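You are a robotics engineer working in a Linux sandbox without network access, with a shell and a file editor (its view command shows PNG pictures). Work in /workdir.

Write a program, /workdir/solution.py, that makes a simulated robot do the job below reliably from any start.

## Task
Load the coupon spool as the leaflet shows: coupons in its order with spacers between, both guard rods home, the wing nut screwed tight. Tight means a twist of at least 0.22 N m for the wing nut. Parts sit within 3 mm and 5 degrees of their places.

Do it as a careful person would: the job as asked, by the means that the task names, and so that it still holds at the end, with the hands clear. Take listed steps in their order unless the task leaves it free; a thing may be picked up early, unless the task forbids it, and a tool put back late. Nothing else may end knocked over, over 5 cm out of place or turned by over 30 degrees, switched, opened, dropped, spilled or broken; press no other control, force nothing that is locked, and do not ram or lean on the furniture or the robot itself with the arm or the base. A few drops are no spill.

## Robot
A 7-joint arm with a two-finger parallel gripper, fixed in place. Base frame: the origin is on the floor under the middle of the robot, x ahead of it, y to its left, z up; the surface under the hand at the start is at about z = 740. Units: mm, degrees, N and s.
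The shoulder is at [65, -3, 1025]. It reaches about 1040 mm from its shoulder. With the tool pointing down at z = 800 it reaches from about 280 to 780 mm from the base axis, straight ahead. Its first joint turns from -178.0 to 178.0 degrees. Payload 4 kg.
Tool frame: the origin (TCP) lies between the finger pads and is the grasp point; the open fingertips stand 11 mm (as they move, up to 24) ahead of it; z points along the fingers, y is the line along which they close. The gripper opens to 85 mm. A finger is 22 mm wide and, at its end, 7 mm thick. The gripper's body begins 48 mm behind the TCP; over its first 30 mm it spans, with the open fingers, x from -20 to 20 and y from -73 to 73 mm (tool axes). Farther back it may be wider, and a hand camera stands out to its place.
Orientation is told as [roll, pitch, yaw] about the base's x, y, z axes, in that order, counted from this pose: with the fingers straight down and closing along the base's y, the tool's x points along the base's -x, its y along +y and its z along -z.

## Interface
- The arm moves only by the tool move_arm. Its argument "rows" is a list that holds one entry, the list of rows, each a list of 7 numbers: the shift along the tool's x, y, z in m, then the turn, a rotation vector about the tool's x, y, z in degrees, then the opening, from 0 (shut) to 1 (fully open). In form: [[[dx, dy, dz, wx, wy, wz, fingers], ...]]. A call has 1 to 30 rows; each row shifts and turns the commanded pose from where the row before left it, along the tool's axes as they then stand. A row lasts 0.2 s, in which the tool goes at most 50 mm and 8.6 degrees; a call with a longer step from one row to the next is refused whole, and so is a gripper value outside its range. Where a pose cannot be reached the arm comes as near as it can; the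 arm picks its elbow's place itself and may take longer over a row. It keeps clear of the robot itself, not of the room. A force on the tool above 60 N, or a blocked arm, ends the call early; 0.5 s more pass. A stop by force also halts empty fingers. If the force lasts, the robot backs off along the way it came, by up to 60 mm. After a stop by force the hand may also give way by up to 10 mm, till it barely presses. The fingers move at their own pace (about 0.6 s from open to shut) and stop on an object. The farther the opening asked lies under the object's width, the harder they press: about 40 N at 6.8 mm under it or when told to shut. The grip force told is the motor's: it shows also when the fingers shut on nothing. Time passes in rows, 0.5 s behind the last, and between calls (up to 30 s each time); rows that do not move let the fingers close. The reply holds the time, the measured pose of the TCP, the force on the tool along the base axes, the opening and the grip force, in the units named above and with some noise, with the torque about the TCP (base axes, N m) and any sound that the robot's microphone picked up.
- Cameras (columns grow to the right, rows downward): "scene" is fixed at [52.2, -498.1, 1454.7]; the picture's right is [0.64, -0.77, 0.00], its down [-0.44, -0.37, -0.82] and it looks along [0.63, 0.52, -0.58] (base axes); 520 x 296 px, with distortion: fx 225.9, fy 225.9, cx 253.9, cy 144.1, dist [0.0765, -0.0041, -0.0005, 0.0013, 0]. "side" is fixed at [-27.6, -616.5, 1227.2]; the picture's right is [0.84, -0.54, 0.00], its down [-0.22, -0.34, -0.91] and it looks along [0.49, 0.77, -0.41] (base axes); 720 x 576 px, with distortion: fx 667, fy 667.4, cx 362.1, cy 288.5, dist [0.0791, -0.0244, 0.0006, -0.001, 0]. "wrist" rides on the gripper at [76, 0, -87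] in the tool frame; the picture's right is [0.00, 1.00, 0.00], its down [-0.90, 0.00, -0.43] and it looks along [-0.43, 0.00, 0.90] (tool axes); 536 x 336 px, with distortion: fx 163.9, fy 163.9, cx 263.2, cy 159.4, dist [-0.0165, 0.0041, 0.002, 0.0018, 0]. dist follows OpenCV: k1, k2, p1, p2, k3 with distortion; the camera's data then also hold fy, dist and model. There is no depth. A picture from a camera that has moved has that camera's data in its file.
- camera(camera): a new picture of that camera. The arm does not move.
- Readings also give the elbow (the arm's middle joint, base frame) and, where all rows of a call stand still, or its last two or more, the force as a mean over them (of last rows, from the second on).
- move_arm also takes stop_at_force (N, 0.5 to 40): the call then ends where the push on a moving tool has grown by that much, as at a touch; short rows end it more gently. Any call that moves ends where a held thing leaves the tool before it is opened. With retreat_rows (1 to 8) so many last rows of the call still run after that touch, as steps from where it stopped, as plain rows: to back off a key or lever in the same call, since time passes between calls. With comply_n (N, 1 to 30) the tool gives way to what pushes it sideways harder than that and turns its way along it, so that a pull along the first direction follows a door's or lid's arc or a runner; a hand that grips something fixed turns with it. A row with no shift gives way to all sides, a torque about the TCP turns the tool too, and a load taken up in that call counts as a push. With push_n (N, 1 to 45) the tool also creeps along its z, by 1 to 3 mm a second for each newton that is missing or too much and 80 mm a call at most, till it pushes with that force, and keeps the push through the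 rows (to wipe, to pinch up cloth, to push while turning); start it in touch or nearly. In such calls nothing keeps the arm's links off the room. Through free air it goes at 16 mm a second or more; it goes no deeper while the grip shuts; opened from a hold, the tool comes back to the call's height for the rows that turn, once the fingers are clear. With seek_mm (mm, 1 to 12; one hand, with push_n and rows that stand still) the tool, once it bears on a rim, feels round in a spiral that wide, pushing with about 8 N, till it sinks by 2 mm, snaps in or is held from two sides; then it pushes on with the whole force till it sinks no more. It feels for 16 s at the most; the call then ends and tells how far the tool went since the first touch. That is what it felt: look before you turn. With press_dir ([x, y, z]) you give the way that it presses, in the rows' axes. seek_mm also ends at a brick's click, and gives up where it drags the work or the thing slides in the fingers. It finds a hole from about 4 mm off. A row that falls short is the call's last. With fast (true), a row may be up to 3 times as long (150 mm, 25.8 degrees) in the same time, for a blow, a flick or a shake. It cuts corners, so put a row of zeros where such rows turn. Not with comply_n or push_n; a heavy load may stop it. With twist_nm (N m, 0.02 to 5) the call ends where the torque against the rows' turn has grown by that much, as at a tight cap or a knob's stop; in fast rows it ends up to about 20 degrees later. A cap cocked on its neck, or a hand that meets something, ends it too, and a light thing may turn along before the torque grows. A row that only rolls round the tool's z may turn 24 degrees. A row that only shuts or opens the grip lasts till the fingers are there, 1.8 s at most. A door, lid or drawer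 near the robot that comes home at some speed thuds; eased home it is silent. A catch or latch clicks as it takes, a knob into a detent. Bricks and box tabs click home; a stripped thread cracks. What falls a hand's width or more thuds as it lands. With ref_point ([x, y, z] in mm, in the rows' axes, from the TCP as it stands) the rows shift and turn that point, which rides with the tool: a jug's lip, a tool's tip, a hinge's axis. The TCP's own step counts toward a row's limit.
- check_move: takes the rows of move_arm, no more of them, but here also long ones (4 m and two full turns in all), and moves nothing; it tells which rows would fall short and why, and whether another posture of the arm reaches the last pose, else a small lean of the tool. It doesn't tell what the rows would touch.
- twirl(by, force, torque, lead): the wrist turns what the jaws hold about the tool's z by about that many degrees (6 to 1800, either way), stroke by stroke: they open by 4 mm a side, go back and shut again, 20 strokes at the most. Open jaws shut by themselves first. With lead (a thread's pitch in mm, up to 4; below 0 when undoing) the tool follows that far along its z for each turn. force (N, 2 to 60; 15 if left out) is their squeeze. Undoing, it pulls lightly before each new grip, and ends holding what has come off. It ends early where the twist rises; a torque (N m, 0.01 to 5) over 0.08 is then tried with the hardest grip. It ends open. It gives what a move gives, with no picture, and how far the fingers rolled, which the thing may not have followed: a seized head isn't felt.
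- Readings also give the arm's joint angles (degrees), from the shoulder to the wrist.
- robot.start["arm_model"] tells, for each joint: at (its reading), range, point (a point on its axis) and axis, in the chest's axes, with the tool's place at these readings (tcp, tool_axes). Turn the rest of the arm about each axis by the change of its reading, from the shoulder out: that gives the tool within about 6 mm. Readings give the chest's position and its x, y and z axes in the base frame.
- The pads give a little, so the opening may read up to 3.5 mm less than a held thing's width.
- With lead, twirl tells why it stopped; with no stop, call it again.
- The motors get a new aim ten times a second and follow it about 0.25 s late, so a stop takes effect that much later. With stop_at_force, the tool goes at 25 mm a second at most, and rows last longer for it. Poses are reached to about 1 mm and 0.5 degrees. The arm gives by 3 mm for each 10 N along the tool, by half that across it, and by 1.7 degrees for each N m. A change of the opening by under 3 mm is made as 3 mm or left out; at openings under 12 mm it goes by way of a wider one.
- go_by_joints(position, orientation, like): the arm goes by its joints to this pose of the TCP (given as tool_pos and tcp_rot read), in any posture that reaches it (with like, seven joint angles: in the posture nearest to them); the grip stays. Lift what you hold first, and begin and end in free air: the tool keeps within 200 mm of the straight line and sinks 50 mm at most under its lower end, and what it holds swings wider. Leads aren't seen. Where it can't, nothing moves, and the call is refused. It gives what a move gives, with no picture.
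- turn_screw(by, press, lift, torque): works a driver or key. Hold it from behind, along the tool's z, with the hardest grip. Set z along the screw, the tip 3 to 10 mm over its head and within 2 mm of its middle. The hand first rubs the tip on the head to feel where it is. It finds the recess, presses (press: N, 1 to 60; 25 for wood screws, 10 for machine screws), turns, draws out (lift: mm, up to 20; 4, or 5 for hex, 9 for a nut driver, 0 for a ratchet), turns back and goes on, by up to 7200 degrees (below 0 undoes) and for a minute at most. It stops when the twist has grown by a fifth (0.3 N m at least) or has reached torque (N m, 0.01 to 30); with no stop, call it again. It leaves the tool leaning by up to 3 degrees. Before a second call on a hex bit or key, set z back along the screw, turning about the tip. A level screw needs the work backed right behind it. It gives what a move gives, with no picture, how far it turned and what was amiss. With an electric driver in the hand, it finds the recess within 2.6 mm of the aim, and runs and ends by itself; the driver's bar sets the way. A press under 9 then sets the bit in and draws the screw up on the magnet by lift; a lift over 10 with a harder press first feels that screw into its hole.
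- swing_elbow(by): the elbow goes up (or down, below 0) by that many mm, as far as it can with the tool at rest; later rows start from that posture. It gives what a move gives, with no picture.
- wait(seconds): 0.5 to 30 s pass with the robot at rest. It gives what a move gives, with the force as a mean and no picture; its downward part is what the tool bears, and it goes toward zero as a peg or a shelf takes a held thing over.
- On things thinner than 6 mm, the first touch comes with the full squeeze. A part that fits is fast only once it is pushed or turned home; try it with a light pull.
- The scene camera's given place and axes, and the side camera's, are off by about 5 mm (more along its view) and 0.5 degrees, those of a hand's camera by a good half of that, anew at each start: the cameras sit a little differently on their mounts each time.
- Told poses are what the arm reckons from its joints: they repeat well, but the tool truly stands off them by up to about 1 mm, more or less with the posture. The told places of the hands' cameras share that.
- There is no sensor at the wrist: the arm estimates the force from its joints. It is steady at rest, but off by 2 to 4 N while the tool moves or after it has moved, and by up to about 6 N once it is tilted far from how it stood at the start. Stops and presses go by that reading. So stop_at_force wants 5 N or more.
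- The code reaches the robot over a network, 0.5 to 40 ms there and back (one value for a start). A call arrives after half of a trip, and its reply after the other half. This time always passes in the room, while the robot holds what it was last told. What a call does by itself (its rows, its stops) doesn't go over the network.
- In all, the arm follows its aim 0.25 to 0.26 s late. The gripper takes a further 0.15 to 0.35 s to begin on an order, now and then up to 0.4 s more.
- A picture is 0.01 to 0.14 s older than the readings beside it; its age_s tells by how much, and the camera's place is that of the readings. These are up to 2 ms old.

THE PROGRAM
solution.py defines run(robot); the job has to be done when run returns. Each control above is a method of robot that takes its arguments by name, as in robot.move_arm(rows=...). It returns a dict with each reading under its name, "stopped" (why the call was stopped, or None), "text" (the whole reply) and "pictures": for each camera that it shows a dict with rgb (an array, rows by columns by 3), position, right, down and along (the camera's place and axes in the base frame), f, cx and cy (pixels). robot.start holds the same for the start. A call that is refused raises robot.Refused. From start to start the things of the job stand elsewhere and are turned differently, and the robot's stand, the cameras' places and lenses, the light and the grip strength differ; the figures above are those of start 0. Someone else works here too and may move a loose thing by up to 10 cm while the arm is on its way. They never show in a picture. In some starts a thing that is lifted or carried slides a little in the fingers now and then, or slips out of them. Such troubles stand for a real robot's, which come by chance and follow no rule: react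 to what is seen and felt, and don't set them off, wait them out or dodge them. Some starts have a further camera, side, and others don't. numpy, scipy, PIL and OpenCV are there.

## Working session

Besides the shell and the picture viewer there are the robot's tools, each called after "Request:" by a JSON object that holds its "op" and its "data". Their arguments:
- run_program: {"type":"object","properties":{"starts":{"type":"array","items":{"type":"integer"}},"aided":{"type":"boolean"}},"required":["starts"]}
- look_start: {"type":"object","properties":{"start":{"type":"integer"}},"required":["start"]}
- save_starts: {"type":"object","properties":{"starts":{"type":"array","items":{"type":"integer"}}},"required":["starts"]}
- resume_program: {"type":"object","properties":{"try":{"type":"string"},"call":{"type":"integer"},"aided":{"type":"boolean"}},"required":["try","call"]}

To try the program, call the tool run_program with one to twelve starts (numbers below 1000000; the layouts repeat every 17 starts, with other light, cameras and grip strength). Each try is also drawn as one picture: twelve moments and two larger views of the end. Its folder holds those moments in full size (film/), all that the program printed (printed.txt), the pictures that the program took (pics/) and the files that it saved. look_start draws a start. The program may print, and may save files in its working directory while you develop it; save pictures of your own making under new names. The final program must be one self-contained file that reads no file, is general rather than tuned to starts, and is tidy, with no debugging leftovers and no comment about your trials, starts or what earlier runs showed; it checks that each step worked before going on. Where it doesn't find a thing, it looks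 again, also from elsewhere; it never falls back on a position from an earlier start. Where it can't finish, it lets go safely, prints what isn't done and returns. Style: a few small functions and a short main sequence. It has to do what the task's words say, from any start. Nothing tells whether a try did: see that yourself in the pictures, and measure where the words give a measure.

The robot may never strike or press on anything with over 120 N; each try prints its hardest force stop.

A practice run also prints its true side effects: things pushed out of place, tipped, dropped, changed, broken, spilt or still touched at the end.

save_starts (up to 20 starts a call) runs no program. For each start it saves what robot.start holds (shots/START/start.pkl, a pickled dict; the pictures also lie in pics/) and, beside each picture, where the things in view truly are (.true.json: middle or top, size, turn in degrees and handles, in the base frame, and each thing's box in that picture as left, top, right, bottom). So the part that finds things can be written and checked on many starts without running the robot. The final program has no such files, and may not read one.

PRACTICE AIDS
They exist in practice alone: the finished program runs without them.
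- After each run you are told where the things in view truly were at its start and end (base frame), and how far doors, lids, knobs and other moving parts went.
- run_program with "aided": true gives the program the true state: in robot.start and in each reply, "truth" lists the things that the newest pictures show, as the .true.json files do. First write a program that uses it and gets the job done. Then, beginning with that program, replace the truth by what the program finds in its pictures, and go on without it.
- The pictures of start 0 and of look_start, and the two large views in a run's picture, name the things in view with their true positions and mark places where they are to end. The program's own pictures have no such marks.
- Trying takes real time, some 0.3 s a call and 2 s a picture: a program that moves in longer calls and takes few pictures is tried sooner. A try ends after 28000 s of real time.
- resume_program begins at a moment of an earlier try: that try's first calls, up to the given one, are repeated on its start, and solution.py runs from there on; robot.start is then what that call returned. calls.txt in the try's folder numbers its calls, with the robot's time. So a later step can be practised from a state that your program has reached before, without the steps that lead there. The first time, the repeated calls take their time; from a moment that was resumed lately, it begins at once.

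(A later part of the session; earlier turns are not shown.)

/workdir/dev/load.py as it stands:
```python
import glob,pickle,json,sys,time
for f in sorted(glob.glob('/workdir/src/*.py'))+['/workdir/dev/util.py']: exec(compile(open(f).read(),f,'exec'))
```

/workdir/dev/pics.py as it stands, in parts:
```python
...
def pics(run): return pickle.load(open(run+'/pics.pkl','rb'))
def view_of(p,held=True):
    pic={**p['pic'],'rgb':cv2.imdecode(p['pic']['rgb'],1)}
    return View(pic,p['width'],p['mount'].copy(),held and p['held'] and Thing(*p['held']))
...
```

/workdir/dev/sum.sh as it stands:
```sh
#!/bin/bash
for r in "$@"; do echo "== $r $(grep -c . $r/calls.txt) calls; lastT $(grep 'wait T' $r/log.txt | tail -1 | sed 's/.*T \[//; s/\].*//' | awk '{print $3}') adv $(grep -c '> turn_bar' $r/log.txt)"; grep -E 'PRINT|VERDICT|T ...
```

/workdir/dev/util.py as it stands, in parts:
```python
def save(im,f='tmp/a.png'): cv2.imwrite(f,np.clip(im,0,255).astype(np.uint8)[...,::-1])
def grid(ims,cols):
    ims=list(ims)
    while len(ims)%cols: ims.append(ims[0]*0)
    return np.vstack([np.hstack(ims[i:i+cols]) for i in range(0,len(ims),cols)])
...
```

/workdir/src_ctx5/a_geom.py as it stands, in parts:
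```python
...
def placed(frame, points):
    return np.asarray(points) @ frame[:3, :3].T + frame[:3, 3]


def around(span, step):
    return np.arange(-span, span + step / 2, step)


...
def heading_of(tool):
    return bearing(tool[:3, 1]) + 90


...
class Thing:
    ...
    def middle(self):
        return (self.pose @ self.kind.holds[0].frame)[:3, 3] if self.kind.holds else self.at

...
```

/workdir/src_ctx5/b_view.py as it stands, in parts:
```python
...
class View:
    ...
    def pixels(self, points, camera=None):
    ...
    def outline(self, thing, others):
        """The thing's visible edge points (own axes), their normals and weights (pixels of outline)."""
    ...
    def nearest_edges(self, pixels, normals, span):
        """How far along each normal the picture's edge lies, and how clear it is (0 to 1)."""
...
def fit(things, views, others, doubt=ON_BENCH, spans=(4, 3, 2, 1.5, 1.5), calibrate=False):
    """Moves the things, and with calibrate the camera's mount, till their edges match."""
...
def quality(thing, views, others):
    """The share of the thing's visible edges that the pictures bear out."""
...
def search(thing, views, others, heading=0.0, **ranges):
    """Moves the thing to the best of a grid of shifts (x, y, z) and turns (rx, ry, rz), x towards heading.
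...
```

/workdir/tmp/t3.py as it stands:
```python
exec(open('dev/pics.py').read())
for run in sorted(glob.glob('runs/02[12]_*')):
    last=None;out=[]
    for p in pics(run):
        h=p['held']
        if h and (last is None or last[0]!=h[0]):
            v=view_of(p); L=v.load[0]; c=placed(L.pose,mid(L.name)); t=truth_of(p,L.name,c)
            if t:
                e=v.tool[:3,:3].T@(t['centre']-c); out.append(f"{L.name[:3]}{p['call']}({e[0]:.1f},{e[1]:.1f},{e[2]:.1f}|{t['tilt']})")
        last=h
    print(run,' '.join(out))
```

Request:
{"op": "run_program", "data": {"starts": [76,77,82,83,69,70,78,79], "aided": true}}

```text
start 76: the program ran to its end; ended at 939 s after 672 calls; force stops 0; side effects: none; picture: runs/033_start76/film.png
truly, at the start (base frame, mm): spool base middle [443.0, 397.0, 817.0], turned 164.0 degrees; copper disc coupon middle [248.0, 487.0, 764.0], turned 113.0 degrees; spool spacer middle [368.0, 177.0, 747.0], turned 134.0 degrees; scaled disc coupon middle [331.0, 615.0, 764.0], turned 113.0 degrees; spool spacer middle [419.0, 217.0, 747.0], turned 109.0 degrees; brass disc coupon middle [176.0, 550.0, 764.0], turned 113.0 degrees; spool spacer middle [545.0, 81.0, 747.0], turned 162.0 degrees; coated disc coupon middle [325.0, 519.0, 764.0], turned 113.0 degrees; spool spacer middle [428.0, 159.0, 747.0], turned 108.0 degrees; aluminium disc coupon middle [254.0, 582.0, 764.0], turned 113.0 degrees; spool spacer middle [499.0, 100.0, 747.0], turned 52.0 degrees; top bar middle [294.0, 265.0, 745.0], turned -61.0 degrees; guard rod middle [661.0, 310.0, 818.0], turned 145.0 degrees; guard rod middle [710.0, 276.0, 818.0], turned 145.0 degrees; wing nut middle [564.0, 320.0, 749.0], turned -24.0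 degrees; rod holder middle [684.0, 293.0, 760.0], turned -35.0 degrees
truly, at the end (base frame, mm): spool base middle [443.0, 399.0, 817.0], turned 155.0 degrees; copper disc coupon middle [442.0, 399.0, 773.0], turned 64.0 degrees; spool spacer middle [443.0, 399.0, 801.0], turned -177.0 degrees; scaled disc coupon middle [442.0, 399.0, 792.0], turned 90.0 degrees; spool spacer middle [442.0, 399.0, 783.0], turned 118.0 degrees; brass disc coupon middle [442.0, 399.0, 811.0], turned 65.0 degrees; spool spacer middle [443.0, 399.0, 858.0], turned -178.0 degrees; coated disc coupon middle [443.0, 399.0, 830.0], turned 86.0 degrees; spool spacer middle [442.0, 399.0, 820.0], turned 111.0 degrees; aluminium disc coupon middle [442.0, 399.0, 849.0], turned 70.0 degrees; spool spacer middle [443.0, 399.0, 839.0], turned 68.0 degrees; top bar middle [443.0, 399.0, 870.0], turned 154.0 degrees; guard rod middle [497.0, 373.0, 819.0], turned 153.0 degrees; guard rod middle [388.0, 424.0, 819.0], turned 157.0 degrees; wing nut middle [443.0, 399.0, 887.0], turned 78.0 degrees; leaflet middle [645.0, 615.0, 873.0], turned -47.0 degrees
Trouble with the nut: the nut is not where it was
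The spool is loaded and its nut is tight.

start 77: the program ran to its end; ended at 963 s after 683 calls; force stops 0; side effects: none; picture: runs/033_start77/film.png
truly, at the start (base frame, mm): spool base middle [539.0, 416.0, 817.0], turned -127.0 degrees; copper disc coupon middle [278.0, 452.0, 764.0], turned 127.0 degrees; spool spacer middle [447.0, 219.0, 747.0], turned 144.0 degrees; scaled disc coupon middle [326.0, 596.0, 764.0], turned 127.0 degrees; spool spacer middle [427.0, 165.0, 747.0], turned 148.0 degrees; brass disc coupon middle [192.0, 495.0, 764.0], turned 127.0 degrees; spool spacer middle [629.0, 67.0, 747.0], turned 147.0 degrees; coated disc coupon middle [345.0, 503.0, 764.0], turned 127.0 degrees; spool spacer middle [593.0, 212.0, 747.0], turned 80.0 degrees; aluminium disc coupon middle [259.0, 546.0, 764.0], turned 127.0 degrees; spool spacer middle [522.0, 83.0, 747.0], turned -3.0 degrees; top bar middle [350.0, 285.0, 745.0], turned 111.0 degrees; guard rod middle [699.0, 245.0, 818.0], turned 128.0 degrees; guard rod middle [735.0, 198.0, 818.0], turned 128.0 degrees; wing nut middle [658.0, 373.0, 749.0], turned 174.0 degrees; coupon peg board middle [285.0, 511.0, 754.0], turned -53.0 degrees
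truly, at the end (base frame, mm): spool base middle [539.0, 416.0, 817.0], turned -127.0 degrees; copper disc coupon middle [539.0, 415.0, 773.0], turned 98.0 degrees; spool spacer middle [539.0, 415.0, 801.0], turned 157.0 degrees; scaled disc coupon middle [539.0, 416.0, 792.0], turned 92.0 degrees; spool spacer middle [539.0, 416.0, 820.0], turned -175.0 degrees; brass disc coupon middle [540.0, 416.0, 811.0], turned 91.0 degrees; spool spacer middle [539.0, 415.0, 858.0], turned -176.0 degrees; coated disc coupon middle [539.0, 416.0, 830.0], turned 98.0 degrees; spool spacer middle [539.0, 415.0, 783.0], turned 56.0 degrees; aluminium disc coupon middle [539.0, 416.0, 849.0], turned 88.0 degrees; spool spacer middle [539.0, 416.0, 839.0], turned 16.0 degrees; top bar middle [539.0, 416.0, 870.0], turned 52.0 degrees; guard rod middle [502.0, 369.0, 819.0], turned 141.0 degrees; guard rod middle [577.0, 463.0, 819.0], turned 142.0 degrees; wing nut middle [539.0, 416.0, 887.0], turned -91.0 degrees; leaflet middle [819.0, 503.0, 873.0], turned -48.0 degrees
Trouble with the spacer: the spacer is not where it was
The spool is loaded and its nut is tight.

start 82: the program ran to its end; ended at 969 s after 696 calls; force stops 0; side effects: none; picture: runs/033_start82/film.png
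truly, at the start (base frame, mm): spool base middle [420.0, 415.0, 817.0], turned 119.0 degrees; copper disc coupon middle [259.0, 515.0, 764.0], turned 143.0 degrees; spool spacer middle [379.0, 243.0, 747.0], turned 103.0 degrees; scaled disc coupon middle [267.0, 668.0, 764.0], turned 143.0 degrees; spool spacer middle [378.0, 175.0, 747.0], turned -54.0 degrees; brass disc coupon middle [165.0, 534.0, 764.0], turned 143.0 degrees; spool spacer middle [602.0, 103.0, 747.0], turned 126.0 degrees; coated disc coupon middle [310.0, 582.0, 764.0], turned 143.0 degrees; spool spacer middle [419.0, 191.0, 747.0], turned -133.0 degrees; aluminium disc coupon middle [216.0, 601.0, 764.0], turned 143.0 degrees; spool spacer middle [623.0, 175.0, 747.0], turned 150.0 degrees; top bar middle [154.0, 378.0, 745.0], turned 141.0 degrees; guard rod middle [684.0, 319.0, 818.0], turned 115.0 degrees; guard rod middle [710.0, 264.0, 818.0], turned 115.0 degrees; wing nut middle [560.0, 230.0, 749.0], turned -173.0 degrees; coupon peg board middle [250.0, 575.0, 754.0], turned -37.0 degrees
truly, at the end (base frame, mm): spool base middle [422.0, 416.0, 817.0], turned 115.0 degrees; copper disc coupon middle [423.0, 416.0, 773.0], turned 104.0 degrees; spool spacer middle [422.0, 417.0, 783.0], turned 100.0 degrees; scaled disc coupon middle [422.0, 416.0, 792.0], turned 102.0 degrees; spool spacer middle [422.0, 416.0, 820.0], turned -52.0 degrees; brass disc coupon middle [422.0, 417.0, 811.0], turned 102.0 degrees; spool spacer middle [423.0, 417.0, 858.0], turned 151.0 degrees; coated disc coupon middle [422.0, 417.0, 830.0], turned 121.0 degrees; spool spacer middle [423.0, 416.0, 801.0], turned -123.0 degrees; aluminium disc coupon middle [422.0, 417.0, 849.0], turned 104.0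 degrees; spool spacer middle [422.0, 417.0, 839.0], turned 172.0 degrees; top bar middle [422.0, 417.0, 870.0], turned 115.0 degrees; guard rod middle [448.0, 362.0, 819.0], turned 126.0 degrees; guard rod middle [397.0, 471.0, 819.0], turned -174.0 degrees; wing nut middle [422.0, 416.0, 887.0], turned 85.0 degrees; leaflet middle [694.0, 527.0, 873.0], turned -46.0 degrees
Trouble with the rod: the part slipped out of the fingers
The spool is loaded and its nut is tight.

start 83: the program ran to its end; ended at 1078 s after 734 calls; force stops 0; side effects: none; picture: runs/033_start83/film.png
truly, at the start (base frame, mm): spool base middle [471.0, 432.0, 817.0], turned 23.0 degrees; copper disc coupon middle [247.0, 532.0, 764.0], turned 114.0 degrees; spool spacer middle [394.0, 155.0, 747.0], turned 103.0 degrees; scaled disc coupon middle [327.0, 662.0, 764.0], turned 114.0 degrees; spool spacer middle [488.0, 122.0, 747.0], turned 141.0 degrees; brass disc coupon middle [174.0, 593.0, 764.0], turned 114.0 degrees; spool spacer middle [566.0, 210.0, 747.0], turned 89.0 degrees; coated disc coupon middle [324.0, 566.0, 764.0], turned 114.0 degrees; spool spacer middle [465.0, 212.0, 747.0], turned 153.0 degrees; aluminium disc coupon middle [250.0, 627.0, 764.0], turned 114.0 degrees; spool spacer middle [580.0, 132.0, 747.0], turned 159.0 degrees; top bar middle [328.0, 295.0, 745.0], turned -87.0 degrees; guard rod middle [702.0, 280.0, 818.0], turned 96.0 degrees; guard rod middle [708.0, 221.0, 818.0], turned 96.0 degrees; wing nut middle [496.0, 270.0, 749.0], turned -137.0 degrees; coupon peg board middle [268.0, 588.0, 754.0], turned -66.0 degrees
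truly, at the end (base frame, mm): spool base middle [473.0, 429.0, 817.0], turned 20.0 degrees; copper disc coupon middle [473.0, 429.0, 773.0], turned 83.0 degrees; spool spacer middle [473.0, 429.0, 820.0], turned 118.0 degrees; scaled disc coupon middle [473.0, 429.0, 792.0], turned 107.0 degrees; spool spacer middle [473.0, 429.0, 839.0], turned 173.0 degrees; brass disc coupon middle [474.0, 428.0, 811.0], turned 85.0 degrees; spool spacer middle [473.0, 429.0, 802.0], turned 110.0 degrees; coated disc coupon middle [473.0, 429.0, 830.0], turned 108.0 degrees; spool spacer middle [473.0, 429.0, 783.0], turned 174.0 degrees; aluminium disc coupon middle [474.0, 429.0, 849.0], turned 87.0 degrees; spool spacer middle [473.0, 429.0, 858.0], turned -165.0 degrees; top bar middle [473.0, 429.0, 870.0], turned -160.0 degrees; guard rod middle [530.0, 449.0, 819.0], turned 139.0 degrees; guard rod middle [418.0, 409.0, 819.0], turned 124.0 degrees; wing nut middle [473.0, 429.0, 887.0], turned 150.0 degrees; leaflet middle [637.0, 619.0, 873.0], turned -48.0 degrees
Trouble with the spacer: the spacer is not where it was
Trouble with the bar: the bar was not found
Trouble with the bar: the bar was not found
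The spool is loaded and its nut is tight.

start 69: the program ran to its end; ended at 826 s after 596 calls; force stops 0; side effects: none; picture: runs/033_start69/film.png
truly, at the start (base frame, mm): spool base middle [468.0, 369.0, 817.0], turned 54.0 degrees; copper disc coupon middle [305.0, 532.0, 764.0], turned 104.0 degrees; spool spacer middle [487.0, 127.0, 747.0], turned 100.0 degrees; scaled disc coupon middle [406.0, 647.0, 764.0], turned 104.0 degrees; spool spacer middle [614.0, 225.0, 747.0], turned 105.0 degrees; brass disc coupon middle [243.0, 605.0, 764.0], turned 104.0 degrees; spool spacer middle [701.0, 122.0, 747.0], turned 148.0 degrees; coated disc coupon middle [387.0, 553.0, 764.0], turned 104.0 degrees; spool spacer middle [649.0, 277.0, 747.0], turned 143.0 degrees; aluminium disc coupon middle [325.0, 626.0, 764.0], turned 104.0 degrees; spool spacer middle [560.0, 279.0, 747.0], turned 159.0 degrees; top bar middle [381.0, 254.0, 745.0], turned 135.0 degrees; guard rod middle [754.0, 272.0, 818.0], turned 108.0 degrees; guard rod middle [772.0, 215.0, 818.0], turned 108.0 degrees; wing nut middle [576.0, 357.0, 752.0], turned 26.0 degrees
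truly, at the end (base frame, mm): spool base middle [468.0, 369.0, 817.0], turned 53.0 degrees; copper disc coupon middle [468.0, 369.0, 773.0], turned 78.0 degrees; spool spacer middle [468.0, 370.0, 839.0], turned 123.0 degrees; scaled disc coupon middle [469.0, 369.0, 792.0], turned 79.0 degrees; spool spacer middle [469.0, 369.0, 820.0], turned 127.0 degrees; brass disc coupon middle [468.0, 369.0, 811.0], turned 65.0 degrees; spool spacer middle [468.0, 369.0, 858.0], turned 168.0 degrees; coated disc coupon middle [468.0, 369.0, 830.0], turned 79.0 degrees; spool spacer middle [467.0, 369.0, 802.0], turned 154.0 degrees; aluminium disc coupon middle [468.0, 369.0, 849.0], turned 79.0 degrees; spool spacer middle [468.0, 369.0, 783.0], turned 160.0 degrees; top bar middle [468.0, 369.0, 870.0], turned -128.0 degrees; guard rod middle [431.0, 322.0, 819.0], turned 126.0 degrees; guard rod middle [505.0, 417.0, 819.0], turned 124.0 degrees; wing nut middle [468.0, 369.0, 887.0], turned 8.0 degrees; coupon peg board middle [335.0, 584.0, 754.0], turned -76.0 degrees
The spool is loaded and its nut is tight.

start 70: the program ran to its end; ended at 835 s after 619 calls; force stops 0; side effects: none; picture: runs/033_start70/film.png
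truly, at the start (base frame, mm): spool base middle [634.0, 19.0, 817.0], turned 166.0 degrees; copper disc coupon middle [565.0, 293.0, 764.0], turned 82.0 degrees; spool spacer middle [445.0, -60.0, 747.0], turned -13.0 degrees; scaled disc coupon middle [701.0, 362.0, 764.0], turned 82.0 degrees; spool spacer middle [493.0, -71.0, 747.0], turned 102.0 degrees; brass disc coupon middle [534.0, 384.0, 764.0], turned 82.0 degrees; spool spacer middle [590.0, -254.0, 747.0], turned 104.0 degrees; coated disc coupon middle [648.0, 282.0, 764.0], turned 82.0 degrees; spool spacer middle [536.0, -113.0, 747.0], turned 85.0 degrees; aluminium disc coupon middle [617.0, 373.0, 764.0], turned 82.0 degrees; spool spacer middle [606.0, -168.0, 747.0], turned 115.0 degrees; top bar middle [444.0, 79.0, 745.0], turned 99.0 degrees; guard rod middle [710.0, -198.0, 818.0], turned 90.0 degrees; guard rod middle [710.0, -258.0, 818.0], turned 90.0 degrees; wing nut middle [646.0, -107.0, 752.0], turned 7.0 degrees; rod holder middle [708.0, -227.0, 760.0], turned -90.0 degrees
truly, at the end (base frame, mm): spool base middle [634.0, 21.0, 817.0], turned 152.0 degrees; copper disc coupon middle [634.0, 21.0, 773.0], turned 48.0 degrees; spool spacer middle [634.0, 21.0, 839.0], turned -15.0 degrees; scaled disc coupon middle [633.0, 20.0, 792.0], turned 42.0 degrees; spool spacer middle [634.0, 22.0, 801.0], turned 103.0 degrees; brass disc coupon middle [634.0, 21.0, 811.0], turned 17.0 degrees; spool spacer middle [634.0, 21.0, 858.0], turned 119.0 degrees; coated disc coupon middle [633.0, 21.0, 830.0], turned 37.0 degrees; spool spacer middle [634.0, 21.0, 783.0], turned 69.0 degrees; aluminium disc coupon middle [634.0, 21.0, 849.0], turned 36.0 degrees; spool spacer middle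 [634.0, 21.0, 820.0], turned 140.0 degrees; top bar middle [634.0, 21.0, 870.0], turned -29.0 degrees; guard rod middle [687.0, -7.0, 819.0], turned 90.0 degrees; guard rod middle [582.0, 49.0, 819.0], turned 89.0 degrees; wing nut middle [634.0, 21.0, 887.0], turned -149.0 degrees; leaflet middle [896.0, 74.0, 873.0], turned -89.0 degrees
The spool is loaded and its nut is tight.

start 78: the program ran to its end; ended at 791 s after 603 calls; force stops 0; side effects: none; picture: runs/033_start78/film.png
truly, at the start (base frame, mm): spool base middle [417.0, 342.0, 817.0], turned 28.0 degrees; copper disc coupon middle [195.0, 380.0, 764.0], turned 132.0 degrees; spool spacer middle [381.0, 118.0, 747.0], turned 124.0 degrees; scaled disc coupon middle [231.0, 528.0, 764.0], turned 132.0 degrees; spool spacer middle [451.0, 116.0, 747.0], turned 145.0 degrees; brass disc coupon middle [106.0, 415.0, 764.0], turned 132.0 degrees; spool spacer middle [418.0, 74.0, 747.0], turned 136.0 degrees; coated disc coupon middle [257.0, 436.0, 764.0], turned 132.0 degrees; spool spacer middle [497.0, 219.0, 747.0], turned -62.0 degrees; aluminium disc coupon middle [169.0, 472.0, 764.0], turned 132.0 degrees; spool spacer middle [516.0, 177.0, 747.0], turned -128.0 degrees; top bar middle [302.0, 205.0, 745.0], turned 81.0 degrees; guard rod middle [643.0, 221.0, 818.0], turned 98.0 degrees; guard rod middle [651.0, 161.0, 818.0], turned 98.0 degrees; wing nut middle [479.0, 274.0, 752.0], turned 37.0 degrees; coupon peg board middle [197.0, 440.0, 754.0], turned -48.0 degrees
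truly, at the end (base frame, mm): spool base middle [417.0, 343.0, 817.0], turned 28.0 degrees; copper disc coupon middle [418.0, 343.0, 773.0], turned 108.0 degrees; spool spacer middle [417.0, 342.0, 820.0], turned 161.0 degrees; scaled disc coupon middle [417.0, 343.0, 792.0], turned 104.0 degrees; spool spacer middle [417.0, 343.0, 839.0], turned 170.0 degrees; brass disc coupon middle [417.0, 343.0, 811.0], turned 81.0 degrees; spool spacer middle [417.0, 343.0, 858.0], turned 161.0 degrees; coated disc coupon middle [418.0, 343.0, 830.0], turned 113.0 degrees; spool spacer middle [418.0, 343.0, 783.0], turned -95.0 degrees; aluminium disc coupon middle [416.0, 343.0, 849.0], turned 98.0 degrees; spool spacer middle [417.0, 342.0, 802.0], turned -110.0 degrees; top bar middle [417.0, 343.0, 870.0], turned 27.0 degrees; guard rod middle [471.0, 370.0, 819.0], turned 117.0 degrees; guard rod middle [364.0, 316.0, 819.0], turned 118.0 degrees; wing nut middle [417.0, 343.0, 887.0], turned -6.0 degrees; leaflet middle [480.0, 605.0, 873.0], turned -38.0 degrees
The spool is loaded and its nut is tight.

start 79: the program ran to its end; ended at 1216 s after 801 calls; force stops 0; side effects: none; picture: runs/033_start79/film.png
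truly, at the start (base frame, mm): spool base middle [384.0, 365.0, 817.0], turned -76.0 degrees; copper disc coupon middle [210.0, 425.0, 764.0], turned 136.0 degrees; spool spacer middle [354.0, 140.0, 747.0], turned 142.0 degrees; scaled disc coupon middle [236.0, 575.0, 764.0], turned 136.0 degrees; spool spacer middle [385.0, 112.0, 747.0], turned 134.0 degrees; brass disc coupon middle [119.0, 454.0, 764.0], turned 136.0 degrees; spool spacer middle [493.0, 92.0, 747.0], turned -62.0 degrees; coated disc coupon middle [269.0, 485.0, 764.0], turned 136.0 degrees; spool spacer middle [403.0, 195.0, 747.0], turned 142.0 degrees; aluminium disc coupon middle [177.0, 514.0, 764.0], turned 136.0 degrees; spool spacer middle [443.0, 118.0, 747.0], turned 140.0 degrees; top bar middle [290.0, 286.0, 745.0], turned 134.0 degrees; guard rod middle [547.0, 173.0, 818.0], turned 141.0 degrees; guard rod middle [594.0, 136.0, 818.0], turned 141.0 degrees; wing nut middle [485.0, 290.0, 752.0], turned 62.0 degrees; coupon peg board middle [208.0, 485.0, 754.0], turned -44.0 degrees
truly, at the end (base frame, mm): spool base middle [386.0, 365.0, 817.0], turned -81.0 degrees; copper disc coupon middle [385.0, 365.0, 773.0], turned 99.0 degrees; spool spacer middle [386.0, 365.0, 802.0], turned -167.0 degrees; scaled disc coupon middle [386.0, 364.0, 792.0], turned 94.0 degrees; spool spacer middle [385.0, 364.0, 820.0], turned 156.0 degrees; brass disc coupon middle [385.0, 365.0, 811.0], turned 84.0 degrees; spool spacer middle [386.0, 365.0, 858.0], turned 5.0 degrees; coated disc coupon middle [386.0, 365.0, 830.0], turned 112.0 degrees; spool spacer middle [386.0, 364.0, 783.0], turned -176.0 degrees; aluminium disc coupon middle [385.0, 365.0, 849.0], turned 95.0 degrees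; spool spacer middle [386.0, 365.0, 839.0], turned -153.0 degrees; top bar middle [386.0, 365.0, 870.0], turned 98.0 degrees; guard rod middle [395.0, 306.0, 819.0], turned 159.0 degrees; guard rod middle [377.0, 425.0, 819.0], turned -173.0 degrees; wing nut middle [386.0, 365.0, 887.0], turned 5.0 degrees; leaflet middle [522.0, 581.0, 873.0], turned -32.0 degrees
Trouble with the spacer: the spacer would not go on
Trouble with the spacer: the spacer would not go on
Trouble with the spacer: the spacer would not go on
Trouble with the spacer: the spacer would not go on
The spool is loaded and its nut is tight.
```

```bash
cd /workdir; dev/sum.sh runs/033_*; grep -n -E 'PRINT|> fit_part|> pick|< plan_grip|> lower|< lower|< line_up|HELD' runs/033_start79/log.txt | cut -c1-200 | head -150
```

```text
== runs/033_start69 596 calls; lastT 0.75 adv 1
[594] PRINT The spool is loaded and its nut is tight.
[596] VERDICT cop773 spa783 sca792 spa802 bra811 spa820 coa830 spa839 alu849 spa858 bar870y-1 nut887 rod819/1.3 rod819/0.9 base [468.0, 369.0, 817.0] 53.0
== runs/033_start70 619 calls; lastT 0.67 adv 1
[617] PRINT The spool is loaded and its nut is tight.
[619] VERDICT cop773 spa783 sca792 spa801 bra811 spa820 coa830 spa839 alu849 spa858 bar870y-1 nut887 rod819/0.2 rod819/1.0 base [634.0, 21.0, 817.0] 152.0
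== runs/033_start76 672 calls; lastT 0.72 adv 1
[298] PRINT Trouble with the nut: the nut is not where it was
[670] PRINT The spool is loaded and its nut is tight.
[672] VERDICT cop773 spa783 sca792 spa801 bra811 spa820 coa830 spa839 alu849 spa858 bar870y-1 nut887 rod819/0.7 rod819/0.7 base [443.0, 399.0, 817.0] 155.0
== runs/033_start77 683 calls; lastT 0.63 adv 1
[91] PRINT Trouble with the spacer: the spacer is not where it was
[681] PRINT The spool is loaded and its nut is tight.
[683] VERDICT cop773 spa783 sca792 spa801 bra811 spa820 coa830 spa839 alu849 spa858 bar870y-1 nut887 rod819/1.3 rod819/2.1 base [539.0, 416.0, 817.0] -127.0
== runs/033_start78 603 calls; lastT 0.83 adv 1
[601] PRINT The spool is loaded and its nut is tight.
[603] VERDICT cop773 spa783 sca792 spa802 bra811 spa820 coa830 spa839 alu849 spa858 bar870y-1 nut887 rod819/1.6 rod819/1.2 base [417.0, 343.0, 817.0] 28.0
== runs/033_start79 801 calls; lastT 0.67 adv 1
[63] PRINT Trouble with the spacer: the spacer would not go on
[111] PRINT Trouble with the spacer: the spacer would not go on
[275] PRINT Trouble with the spacer: the spacer would not go on
[324] PRINT Trouble with the spacer: the spacer would not go on
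[799] PRINT The spool is loaded and its nut is tight.
[801] VERDICT cop773 spa783 sca792 spa802 bra811 spa820 coa830 spa839 alu849 spa858 bar870y-1 nut887 rod819/0.5 rod819/0.8 base [386.0, 365.0, 817.0] -81.0
== runs/033_start82 696 calls; lastT 0.75 adv 2
[271] PRINT Trouble with the rod: the part slipped out of the fingers
[694] PRINT The spool is loaded and its nut is tight.
[696] VERDICT cop773 spa783 sca792 spa801 bra811 spa820 coa830 spa839 alu849 spa858 bar870y0 nut887 rod819/0.7 rod819/0.7 base [422.0, 416.0, 817.0] 115.0
== runs/033_start83 734 calls; lastT 0.36 adv 2
[29] MISSING
[52] PRINT Trouble with the spacer: the spacer is not where it was
[83] MISSING
[260] PRINT Trouble with the bar: the bar was not found
[289] MISSING
[294] PRINT Trouble with the bar: the bar was not found
[732] PRINT The spool is loaded and its nut is tight.
[734] VERDICT cop773 spa783 sca792 spa802 bra811 spa820 coa830 spa839 alu849 spa858 bar870y0 nut887 rod819/0.8 rod819/1.5 base [473.0, 429.0, 817.0] 20.0
24:[30] > fit_part copper False
25:[30] > pick copper
27:[30] < plan_grip (48, array([0. , 0. , 2.5]), 345, 0, 16, 0)
41:[40]   q copper 0.87 at [339.81 342.75 931.69] tilt 1.7 yaw -31.1 err [-0.15  1.69  0.2 ] true tilt 2 yaw 104.0 HELD
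46:[44] < line_up 45
47:[44] > lower 45
49:[45] < lower True
58:[49] > fit_part spacer False
59:[49] > pick spacer
61:[49] < plan_grip (23, array([0., 0., 7.]), 30, 0, 16, 0)
75:[59]   q spacer 0.57 at [381.99 442.76 923.7 ] tilt 2.6 yaw -76.6 err [-0.26  1.57 -1.3 ] true tilt 0 yaw 154.0 HELD
76:[59]   q spacer 0.56 at [382.25 443.01 923.94] tilt 4.9 yaw -76.6 err [-0.2   1.62 -1.08] true tilt 0 yaw 154.0 HELD
83:[63] PRINT Trouble with the spacer: the spacer would not go on
104:[92] > fit_part spacer True
114:[97] > pick spacer
116:[97] < plan_grip (23, array([0., 0., 7.]), 60, 0, 16, 0)
130:[107]   q spacer 0.57 at [381.95 440.96 923.54] tilt 2.5 yaw -106.2 err [-0.31  0.79 -0.46] true tilt 0 yaw 125.0 HELD
131:[107]   q spacer 0.57 at [382.21 441.2  923.8 ] tilt 4.6 yaw -106.2 err [-0.26  0.9  -0.21] true tilt 0 yaw 125.0 HELD
138:[111] PRINT Trouble with the spacer: the spacer would not go on
161:[142] > fit_part spacer True
171:[147] > pick spacer
173:[147] < plan_grip (23, array([0., 0., 7.]), 0, 0, 16, 0)
187:[157]   q spacer 0.62 at [383.1  441.04 924.08] tilt 1.7 yaw -46.0 err [-0.09  0.94 -0.91] true tilt 0 yaw -175.0 HELD
192:[161] < line_up 30
193:[161] > lower 30
195:[162] < lower True
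204:[166] > fit_part scaled False
205:[166] > pick scaled
207:[166] < plan_grip (48, array([0. , 0. , 2.5]), 345, 0, 16, 0)
221:[176]   q scaled 0.74 at [338.82 342.33 931.1 ] tilt 1.6 yaw -31.2 err [-0.13  1.28 -0.39] true tilt 2 yaw 106.0 HELD
226:[180] < line_up 45
227:[180] > lower 45
229:[181] < lower True
239:[185] > fit_part spacer False
240:[185] > pick spacer
242:[185] < plan_grip (23, array([0., 0., 7.]), 345, 0, 16, 0)
256:[195]   q spacer 0.61 at [382.51 442.67 924.27] tilt 2.3 yaw -31.2 err [-0.73  1.52 -0.73] true tilt 0 yaw -157.0 HELD
261:[199] < line_up 45
262:[199] > lower 45
264:[200] < lower True
273:[204] > fit_part brass False
274:[204] > pick brass
276:[204] < plan_grip (48, array([0. , 0. , 2.5]), 0, 0, 16, 0)
290:[214]   q brass 0.85 at [339.12 341.87 931.6 ] tilt 0.7 yaw -46.0 err [ 0.15  1.85 -0.89] true tilt 1 yaw 91.0 HELD
295:[218] < line_up 30
296:[218] > lower 30
298:[219] < lower True
308:[223] > fit_part spacer False
309:[223] > pick spacer
311:[223] < plan_grip (23, array([0., 0., 7.]), 15, 0, 16, 0)
325:[233]   q spacer 0.62 at [381.78 442.95 924.22] tilt 2.6 yaw -61.4 err [-0.46  1.73 -0.78] true tilt 0 yaw 164.0 HELD
330:[237] < line_up 15
331:[237] > lower 15
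333:[238] < lower True
342:[242] > fit_part coated False
343:[242] > pick coated
345:[242] < plan_grip (48, array([0. , 0. , 2.5]), 330, 0, 16, 0)
358:[252]   q coated 0.72 at [338.6  342.44 931.28] tilt 0.9 yaw -16.3 err [-0.36  1.46 -0.21] true tilt 0 yaw 120.0 HELD
363:[256] < line_up 60
364:[256] > lower 60
366:[257] < lower True
376:[261] > fit_part spacer False
377:[261] > pick spacer
379:[261] < plan_grip (23, array([0., 0., 7.]), 0, 0, 16, 0)
393:[271]   q spacer 0.58 at [381.52 442.19 923.86] tilt 2.5 yaw -46.6 err [-0.75  1.05 -1.14] true tilt 0 yaw -177.0 HELD
394:[271]   q spacer 0.58 at [381.73 442.37 924.17] tilt 2.6 yaw -46.6 err [-0.54  1.21 -0.82] true tilt 0 yaw -177.0 HELD
401:[275] PRINT Trouble with the spacer: the spacer would not go on
423:[305] > fit_part spacer True
433:[310] > pick spacer
435:[310] < plan_grip (23, array([0., 0., 7.]), 60, 0, 16, 0)
449:[320]   q spacer 0.59 at [382.18 440.74 924.11] tilt 2.5 yaw -105.8 err [-0.06  1.54 -0.89] true tilt 0 yaw 124.0 HELD
450:[320]   q spacer 0.57 at [382.24 440.8  924.11] tilt 4.0 yaw -105.7 err [-0.15  1.52 -0.9 ] true tilt 0 yaw 124.0 HELD
457:[324] PRINT Trouble with the spacer: the spacer would not go on
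480:[355] > fit_part spacer True
490:[360] > pick spacer
492:[360] < plan_grip (23, array([0., 0., 7.]), 330, 0, 16, 0)
506:[371]   q spacer 0.61 at [381.77 440.92 924.01] tilt 1.9 yaw -16.1 err [-0.43  1.8  -0.99] true tilt 0 yaw -146.0 HELD
511:[375] < line_up 60
512:[375] > lower 60
514:[376] < lower True
523:[380] > fit_part aluminium False
524:[380] > pick aluminium
526:[380] < plan_grip (48, array([0. , 0. , 2.5]), 345, 0, 16, 0)
539:[390]   q aluminium 0.86 at [338.56 341.83 930.78] tilt 0.4 yaw -31.2 err [0.58 1.83 0.29] true tilt 0 yaw 104.0 HELD
544:[394] < line_up 45
545:[394] > lower 45
547:[395] < lower True
557:[399] > fit_part spacer False
558:[399] > pick spacer
560:[399] < plan_grip (23, array([0., 0., 7.]), 330, 0, 16, 0)
574:[410]   q spacer 0.63 at [382.21 442.09 923.89] tilt 1.7 yaw -16.3 err [ 0.05  0.96 -1.11] true tilt 0 yaw 12.0 HELD
579:[414] < line_up 60
580:[414] > lower 60
582:[415] < lower True
591:[419] > fit_part bar False
592:[419] > pick bar
594:[419] < plan_grip (32, array([0., 0., 5.]), 90, 0, 16, 0)
609:[431]   q bar 0.90 at [339.02 341.72 923.62] tilt 0.5 yaw -76.4 err [-1.01  0.76 -1.37] true tilt 0 yaw 103.0 HELD
614:[435] < line_up 0
615:[435] > lower 0
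617:[436] < lower True
627:[440] > fit_part rod False
628:[440] > pick rod
630:[440] < plan_grip (16, array([0., 0., 9.]), 330, 0, 16, 0)
645:[450]   q rod 0.93 at [ 353.87  333.38 1055.13] tilt 2.2 yaw -16.3 err [-0.79  0.93 -0.82] true tilt 2 yaw 164.0 HELD
651:[454] < line_up 60
652:[454] > lower 60
654:[455] < lower True
664:[459] > fit_part rod False
665:[459] > pick rod
667:[459] < plan_grip (16, array([0., 0., 9.]), 315, 0, 16, 0)
681:[469]   q rod 0.91 at [ 322.73  449.93 1055.08] tilt 1.9 yaw 13.6 err [-1.54  1.02 -0.88] true tilt 2 yaw -168.0 HELD
687:[473] < line_up 90
688:[473] > lower 90
690:[474] < lower True
701:[478] > fit_part nut False
702:[478] > pick nut
704:[478] < plan_grip (44, array([ 0. ,  0. , 17.5]), 180, -8, 16, 0)
719:[488]   q nut 0.84 at [357.66 411.   924.07] tilt 1.3 yaw 134.3 err [-0.48  0.78 -1.63] true tilt 0 yaw 133.0 HELD
725:[492] < line_up 210
726:[492] > lower 210
728:[493] < lower True
1143:[799] PRINT The spool is loaded and its nut is tight.
```

```bash
cd /workdir && grep -n -E 'PRINT|found|> survey' runs/033_start83/log.txt | cut -c1-420; grep -n -B12 -A3 'PRINT' runs/033_start76/log.txt | cut -c1-200 | head -60
```

```text
1:[0] > survey 0
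14:[21] found base[471, 437, 740] board[270, 596, 740] holder[708, 253, 740] leaflet[574, 569, 740] 
20:[29] found bar[329, 302, 740] 
21:[29] found base[473, 435, 740] board[269, 591, 740] holder[707, 253, 740] leaflet[575, 566, 740] 
22:[29] found copper[248, 536, 762] brass[173, 597, 762] coated[324, 570, 762] aluminium[250, 631, 762] nut[504, 259, 752]L spacer[569, 213, 740] spacer[468, 215, 740] spacer[491, 124, 740] spacer[584, 134, 740] spacer[678, -141, 751]L scaled[327, 666, 762] rod[706, 283, 874] rod[713, 223, 874] MISSING
68:[52] PRINT Trouble with the spacer: the spacer is not where it was
69:[52] > survey 1
84:[75] found base[473, 435, 740] board[269, 592, 740] holder[707, 252, 740] leaflet[574, 565, 740] 
90:[83] found brass[173, 597, 762] coated[325, 570, 762] aluminium[250, 631, 762] nut[508, 265, 749]L spacer[395, 268, 740] spacer[569, 212, 740] spacer[492, 124, 740] spacer[584, 135, 740] spacer[397, 157, 740] scaled[328, 665, 762] rod[706, 282, 874] rod[713, 222, 874] MISSING
402:[260] PRINT Trouble with the bar: the bar was not found
403:[260] > survey 1
417:[282] found base[474, 435, 740] board[269, 593, 740] holder[708, 252, 740] leaflet[575, 565, 740] 
422:[289] found rod[706, 282, 874] rod[713, 222, 874] MISSING
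435:[294] PRINT Trouble with the bar: the bar was not found
436:[294] > survey 2
449:[315] found base[473, 435, 740] board[269, 592, 740] holder[707, 254, 740] leaflet[575, 565, 740] 
455:[323] found bar[325, 295, 740] nut[508, 266, 749]L rod[706, 282, 874] rod[713, 222, 874] 
1061:[732] PRINT The spool is loaded and its nut is tight.
493-       [  0.  ,   0.  ,   0.  ,   1.  ]]))
494-[294] > pick nut
495-[294] > plan_grip nut
496-[294] < plan_grip (18, array([0., 0., 6.]), 90, 0, 16, 0)
497-[295]     mv 29  [560.2, 194.2, 944.1] [0.0, 0.1, 178.9] F [0.7, 0.3, 0.3] T -0.03 w 58.7 0.0 j [19, 36, -4, 76, 3, 69, -24] t 467.2 
498-[296]   q nut 0.87 at [558.12 196.7  740.  ] tilt 0.0 yaw -177.1 err [ 0.12  0.7  -0.7 ] true tilt 0 yaw -178.0 
499-[296]   q base 0.99 at [443.27 398.72 739.99] tilt 0.0 yaw -16.4 err [0.31 1.69 6.74] true tilt 0 yaw 164.0 
500-[296]   q holder 0.71 at [684.14 293.47 740.  ] tilt 0.0 yaw -35.2 err [ 0.14  0.47 -0.  ] true tilt 0 yaw -35.0 
501-[297]     mv 6  [558.4, 197.3, 799.1] [0.2, -0.1, -176.9] F [0.4, 0.2, 0.2] T 0.07 w 33.8 0.1 j [19, 46, -4, 86, 4, 48, -22] t 469.2 
502-[298]   q nut 0.07 at [556.71 198.16 740.  ] tilt 0.0 yaw -175.3 err [-36.29  60.16  -0.7 ] true tilt 0 yaw -172.0 
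503-[298]   q nut 0.08 at [561.36 191.34 749.5 ] tilt 90.2 yaw -103.1 err [-42.65  55.9   -2.54] true tilt 0 yaw -172.0 
504-[298]   q nut 0.05 at [556.18 196.54 739.12] tilt 7.5 yaw -177.1 err [-35.35  58.69  -1.67] true tilt 0 yaw -172.0 
505:[298] PRINT Trouble with the nut: the nut is not where it was
506-[298] > survey 1
507-[299]     mv 23  [70.9, 305.5, 1059.8] [-0.2, 20.2, -92.0] F [1.9, 0.2, -0.1] T 0.08 w 85.3 0.0 j [50, -16, -26, 119, -14, 56, 17] t 474.7 
508-[300]     mv swing_elbow {'by': 100} [71.0, 305.5, 1059.7] [-0.2, 20.2, -92.0] F [2.2, 0.0, 0.1] T 0.1 w 85.3 0.1 j [50, -16, -26, 119, -14, 56, 17] t 475.5 
--
990-[662]     mv 3  [443.9, 398.0, 902.3] [0.0, -0.3, -106.5] F [0.2, -3.3, -0.6] T 0.4 w 18.4 22.8 j [40, 41, -11, 75, 8, 65, 22] t 928.8 
991-[663]     wait T [0.25, -0.06, 0.27] F [0.0, -3.1, -0.3]
992-[664]   q base 0.91 at [443.34 398.   739.99] tilt 0.0 yaw -16.2 err [0.33 1.01 6.74] true tilt 0 yaw 164.0 
993-[664]   q bar 0.79 at [443.85 398.3  865.46] tilt 0.0 yaw -16.9 err [0.85 1.3  0.47] true tilt 0 yaw 163.0 
994-[665]     mv 3  [444.0, 398.0, 902.3] [0.2, -0.1, -121.7] F [-0.3, -4.6, -0.4] T 0.35 w 18.4 22.6 j [42, 40, -7, 75, 6, 65, 8] t 931.2 
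995-[666]     wait T [0.41, -0.09, 0.19] F [-0.5, -4.6, -0.5]
996-[667]   q base 0.93 at [443.51 397.86 739.99] tilt 0.0 yaw -16.3 err [0.49 0.87 6.74] true tilt 0 yaw 164.0 
997-[667]   q bar 0.80 at [444.03 398.17 865.46] tilt 0.0 yaw -17.2 err [1.03 1.17 0.47] true tilt 0 yaw 163.0 
998-[668]     mv 3  [443.3, 399.7, 902.0] [0.0, -0.3, -135.8] F [-0.9, 0.3, 1.1] T 0.69 w 19.4 25.3 j [44, 40, -4, 75, 3, 65, -4] t 934.3 
999-[669]     wait T [0.42, 0.29, 0.72] F [0.0, 1.1, 0.4]
1000-[669] < stroke True
1001-[670]     mv 1  [444.0, 398.8, 902.6] [0.0, -0.3, -137.4] F [-1.1, 0.1, -0.2] T 0.09 w 54.4 0.2 j [44, 40, -4, 75, 3, 65, -5] t 937.4 
1002:[670] PRINT The spool is loaded and its nut is tight.
1003-[671]     mv 4  [443.8, 399.2, 1005.5] [0.0, 0.0, -137.3] F [1.3, -0.8, -0.6] T 0.12 w 54.4 0.1 j [44, 36, -4, 64, 2, 80, -5] t 938.6 
1004-[672] VERDICT cop773 spa783 sca792 spa801 bra811 spa820 coa830 spa839 alu849 spa858 bar870y-1 nut887 rod819/0.7 rod819/0.7 base [443.0, 399.0, 817.0] 155.0
```

```bash
cd /workdir && cat dev/lk.py dev/pics.py dev/t3.py; python3 dev/lk.py 033_start79:59 033_start79:157 033_start78:59 033_start83:59 2>&1 | tail -5
```

```text
# lk.py RUN:CALL[:size[:x,y,z]] ... : pictures with the believed things drawn
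exec(open('dev/pics.py').read())
ims=[]
for a in sys.argv[1:]:
    f=a.split(':'); p=[p for p in pics('runs/'+f[0]) if p['call']>=int(f[1])][0]; v=view_of(p); T=[Thing(*t) for t in p['things']]
    b=[t for t in T if t.name=='base'][0]; size=int(f[2]) if len(f)>2 else 330
    c=v.pixels(np.array([f[3].split(',')],float) if len(f)>3 else b.at[None]+[0,0,30])[0]; k=400/size
    A=np.array([[k,0,(size/2-c[0])*k],[0,k,(size/2-c[1])*k]]); im=np.ascontiguousarray(cv2.warpAffine(v.rgb,A,(400,400),flags=cv2.INTER_CUBIC))
    for t in T+v.load:
        if t.name in('base','rod','bar','nut','spacer') or t in v.load:
            for u in v.pixels(placed(t.pose,v.outline(t,T)[0]))[::2]@A[:,:2].T+A[:,2]: cv2.circle(im,tuple(int(round(x)) for x in u),0,(255,0,255),1)
    cv2.putText(im,f'{f[0][-2:]}:{p["call"]}',(3,14),0,.5,(255,255,0),1); ims.append(im)
save(grid(ims,min(4,len(ims))))
exec(open('/workdir/dev/load.py').read())
def nm(t): return t['name'].split()[0] if t['name'].endswith('coupon') else t['name'].split()[-1]
def mid(name):
    pts=np.vstack([s.points for s in KINDS[name].solids]); return (pts.min(0)+pts.max(0))/2
def pics(run): return pickle.load(open(run+'/pics.pkl','rb'))
def view_of(p,held=True):
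    pic={**p['pic'],'rgb':cv2.imdecode(p['pic']['rgb'],1)}
    return View(pic,p['width'],p['mount'].copy(),held and p['held'] and Thing(*p['held']))
def truth_of(p,name,at):
    c=[t for t in p['truth'] if nm(t)==name]
    return min(c,key=lambda t:norm(np.array(t['centre'])-at)) if c else None
import os; os.environ['OMP_NUM_THREADS']=os.environ['OPENBLAS_NUM_THREADS']='1'
exec(open('dev/pics.py').read())
from multiprocessing import Pool
exec('class R'+open('dev/test_plan.py').read().split('class R')[1].split('if __name__')[0].split('def one')[0])
_lo=locate;_ca=candidates
def locate(t,*a):
    q=_lo(t,*a); L.append((round(float(q),2),round(float(M_[0]),2),t.middle.round().astype(int).tolist())); return q
M_=[0]
def candidates(*a):
    for s,m in _ca(*a): M_[0]=m; yield s,m
def one(a):
    global L
    run,c,name=a.split(':'); c=int(c); L=[]
    A=[p for p in pics('runs/'+run) if p['call']>c]; P=A[:12]
    V=[view_of(p) for p in P]; st=pickle.load(open(sorted(glob.glob(f'runs/{run}/state_*.pkl'))[0],'rb')); M=colour_map(V[:9],np.unpackbits(st['clutter'])[:MAP_CELLS[...,0].size].reshape(MAP_CELLS.shape[:2])>0)
    K=[Thing(*t) for t in A[12]['things']]
    K=[t for t in K if t.name!=name or t.at[2]>769 and t.upright or name=='spacer' and t.at[2]<741]
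    t0=time.time(); t=find_one(name,V,M,K)
    T={(tuple(u['centre']),u['tilt']) for p in P for u in p['truth'] if nm(u)==name and (u['tilt']>5 or name!='rod')}
    d=''
    if t:
        cell=Cell(R); cell.free=st['free']; on=[k for k in K if k.at[2]>769 and norm((k.at-[b for b in K if b.name=='base'][0].at)[:2])<70]; cell.loose=[k for k in K if k not in on]+[t]; cell.fitted={k:inv(cell.base.pose)@k.pose for k in on}; t1=time.time(); t=Thing(t.name,t.pose); d=describe(cell,cell.loose[-1])+f' {time.time()-t1:.0f}s'
    ctr=t and placed(t.pose,mid(name))
    return f"{a} {t and ctr.round()} {t and round(np.degrees(np.arccos(t.pose[2,2])))} true {min(T,key=lambda u:norm(u[0]-ctr)) if t else T} {time.time()-t0:.0f}s {len(L)} {sorted(L)[::-1][:1]} {d}"
with Pool(2) as p:
    for r in p.imap(one,sys.argv[1:]): print(r,flush=True)
```

```bash
cd /workdir && cat > dev/t6.py <<'E'
# held spacer crops
exec(open('dev/pics.py').read())
ims=[]
for a in sys.argv[1:]:
    r,c=a.split(':'); p=[p for p in pics('runs/'+r) if p['call']>=int(c) and p['held']][0]; v=view_of(p); load=v.load[0]
    search(load,[v],[],heading_of(v.tool),y=around(1,.5),x=around(1,.5),ry=around(2,.5)); fit([load],[v],[],np.array([.8,.8,1.5,2,2,2]),(2,1.5,1.5,1.5))
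    size=70; c=v.pixels(load.middle[None])[0]; k=400/size
    A=np.array([[k,0,(size/2-c[0])*k],[0,k,(size/2-c[1])*k]]); im=np.ascontiguousarray(cv2.warpAffine(v.rgb,A,(400,400),flags=cv2.INTER_CUBIC)); ims.append(im.copy())
    pts,n,l=v.outline(load,[]); px=v.pixels(placed(load.pose,pts)); sh,cl=v.nearest_edges(px,n,1.5)
    for u,s,q in zip(px@A[:,:2].T+A[:,2],sh,cl): cv2.circle(im,tuple(int(round(x)) for x in u),2,(255,0,0) if abs(s)>.8 else (255*(1-q**.5),255*q**.5,255*(1-q**.5)),-1)
    cv2.putText(im,f'{r[-2:]}:{p["call"]} {quality(load,[v],[]):.2f}',(3,14),0,.5,(255,255,0),1); ims.append(im)
save(grid(ims,4))
E
python3 dev/t6.py 033_start79:59 033_start79:157 033_start78:55 033_start70:55; for r in runs/033_* runs/028_* runs/030_*; do echo $r $(grep HELD $r/log.txt | awk '$3=="spacer"{print $4}' | tr '\n' ' ') '|' $(grep HELD $r/log.txt | awk '$3!="spacer"{print substr($3,1,3) $4}' | tr '\n' ' '); done
```

```text
runs/033_start69 0.78 0.77 0.81 0.81 0.82 | cop0.84 sca0.89 bra0.81 coa0.84 alu0.81 bar0.88 rod0.85 rod0.97 nut0.82
runs/033_start70 0.78 0.73 0.83 0.79 0.76 | cop0.86 sca0.93 bra0.83 coa0.81 alu0.85 bar0.88 rod0.99 rod0.87 nut0.77
runs/033_start76 0.82 0.82 0.83 0.91 0.94 | cop0.85 sca0.76 bra0.81 coa0.86 alu0.90 bar0.91 rod0.99 rod0.99 nut0.88
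runs/033_start77 0.69 0.81 0.83 0.71 0.85 | cop0.85 sca0.86 bra0.89 coa0.86 alu0.88 bar0.88 rod0.85 rod0.99 nut0.84
runs/033_start78 0.85 0.85 0.83 0.83 0.87 | cop0.85 sca0.93 bra0.85 coa0.82 alu0.85 bar0.87 rod0.91 rod0.98 nut0.78
runs/033_start79 0.57 0.56 0.57 0.57 0.62 0.61 0.62 0.58 0.58 0.59 0.57 0.61 0.63 | cop0.87 sca0.74 bra0.85 coa0.72 alu0.86 bar0.90 rod0.93 rod0.91 nut0.84
runs/033_start82 0.80 0.79 0.72 0.82 0.80 | cop0.83 sca0.88 bra0.83 coa0.79 alu0.82 bar0.88 rod0.90 rod0.99 nut0.74
runs/033_start83 0.82 0.80 0.76 0.88 0.89 | cop0.77 sca0.93 bra0.82 coa0.81 alu0.78 bar0.86 rod0.98 rod0.96 nut0.83
runs/028_start51 0.86 0.89 0.85 0.81 0.79 | cop0.81 sca0.90 bra0.85 coa0.81 alu0.86 bar0.89 rod0.99
runs/028_start52 0.79 0.82 0.83 0.78 0.87 | cop0.88 sca0.88 bra0.85 coa0.86 alu0.84 bar0.89 rod0.89 rod0.99 nut0.82
runs/028_start53 0.80 0.82 0.78 0.78 0.71 | cop0.85 sca0.95 bra0.86 coa0.82 alu0.83 bar0.87 rod0.99 rod0.94 nut0.79
runs/028_start54 0.91 0.93 0.88 0.88 0.87 | cop0.73 sca0.92 bra0.80 coa0.89 alu0.48 alu0.72 bar0.90 rod0.99 rod0.89 nut0.83
runs/028_start55 0.74 0.77 0.76 0.76 0.76 | cop0.84 sca0.92 bra0.86 coa0.82 alu0.79 bar0.90 rod0.84 rod0.95 nut0.73
runs/028_start56 0.77 0.83 0.82 0.82 0.81 | cop0.88 sca0.89 bra0.90 coa0.86 alu0.87 bar0.92 rod0.98 rod0.98 nut0.72
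runs/028_start57 0.79 0.89 0.81 0.71 0.82 | cop0.88 sca0.86 bra0.89 coa0.91 alu0.74 bar0.88 rod0.88 rod0.92 nut0.73
runs/028_start58 0.80 0.77 0.80 0.69 0.70 | cop0.88 sca0.90 bra0.86 coa0.89 alu0.78 bar0.89 rod0.87 rod0.96 nut0.73
runs/030_start61 0.84 0.87 0.79 | cop0.84 sca0.88 bra0.86 coa0.82
runs/030_start62 0.67 0.89 0.86 0.79 0.79 | cop0.84 sca0.92 bra0.88 coa0.84 alu0.76
runs/030_start63 0.66 0.78 0.61 0.63 | cop0.78 sca0.85 bra0.82 coa0.77 coa0.85
runs/030_start64 0.80 0.74 0.79 | cop0.79 sca0.79 bra0.80
```

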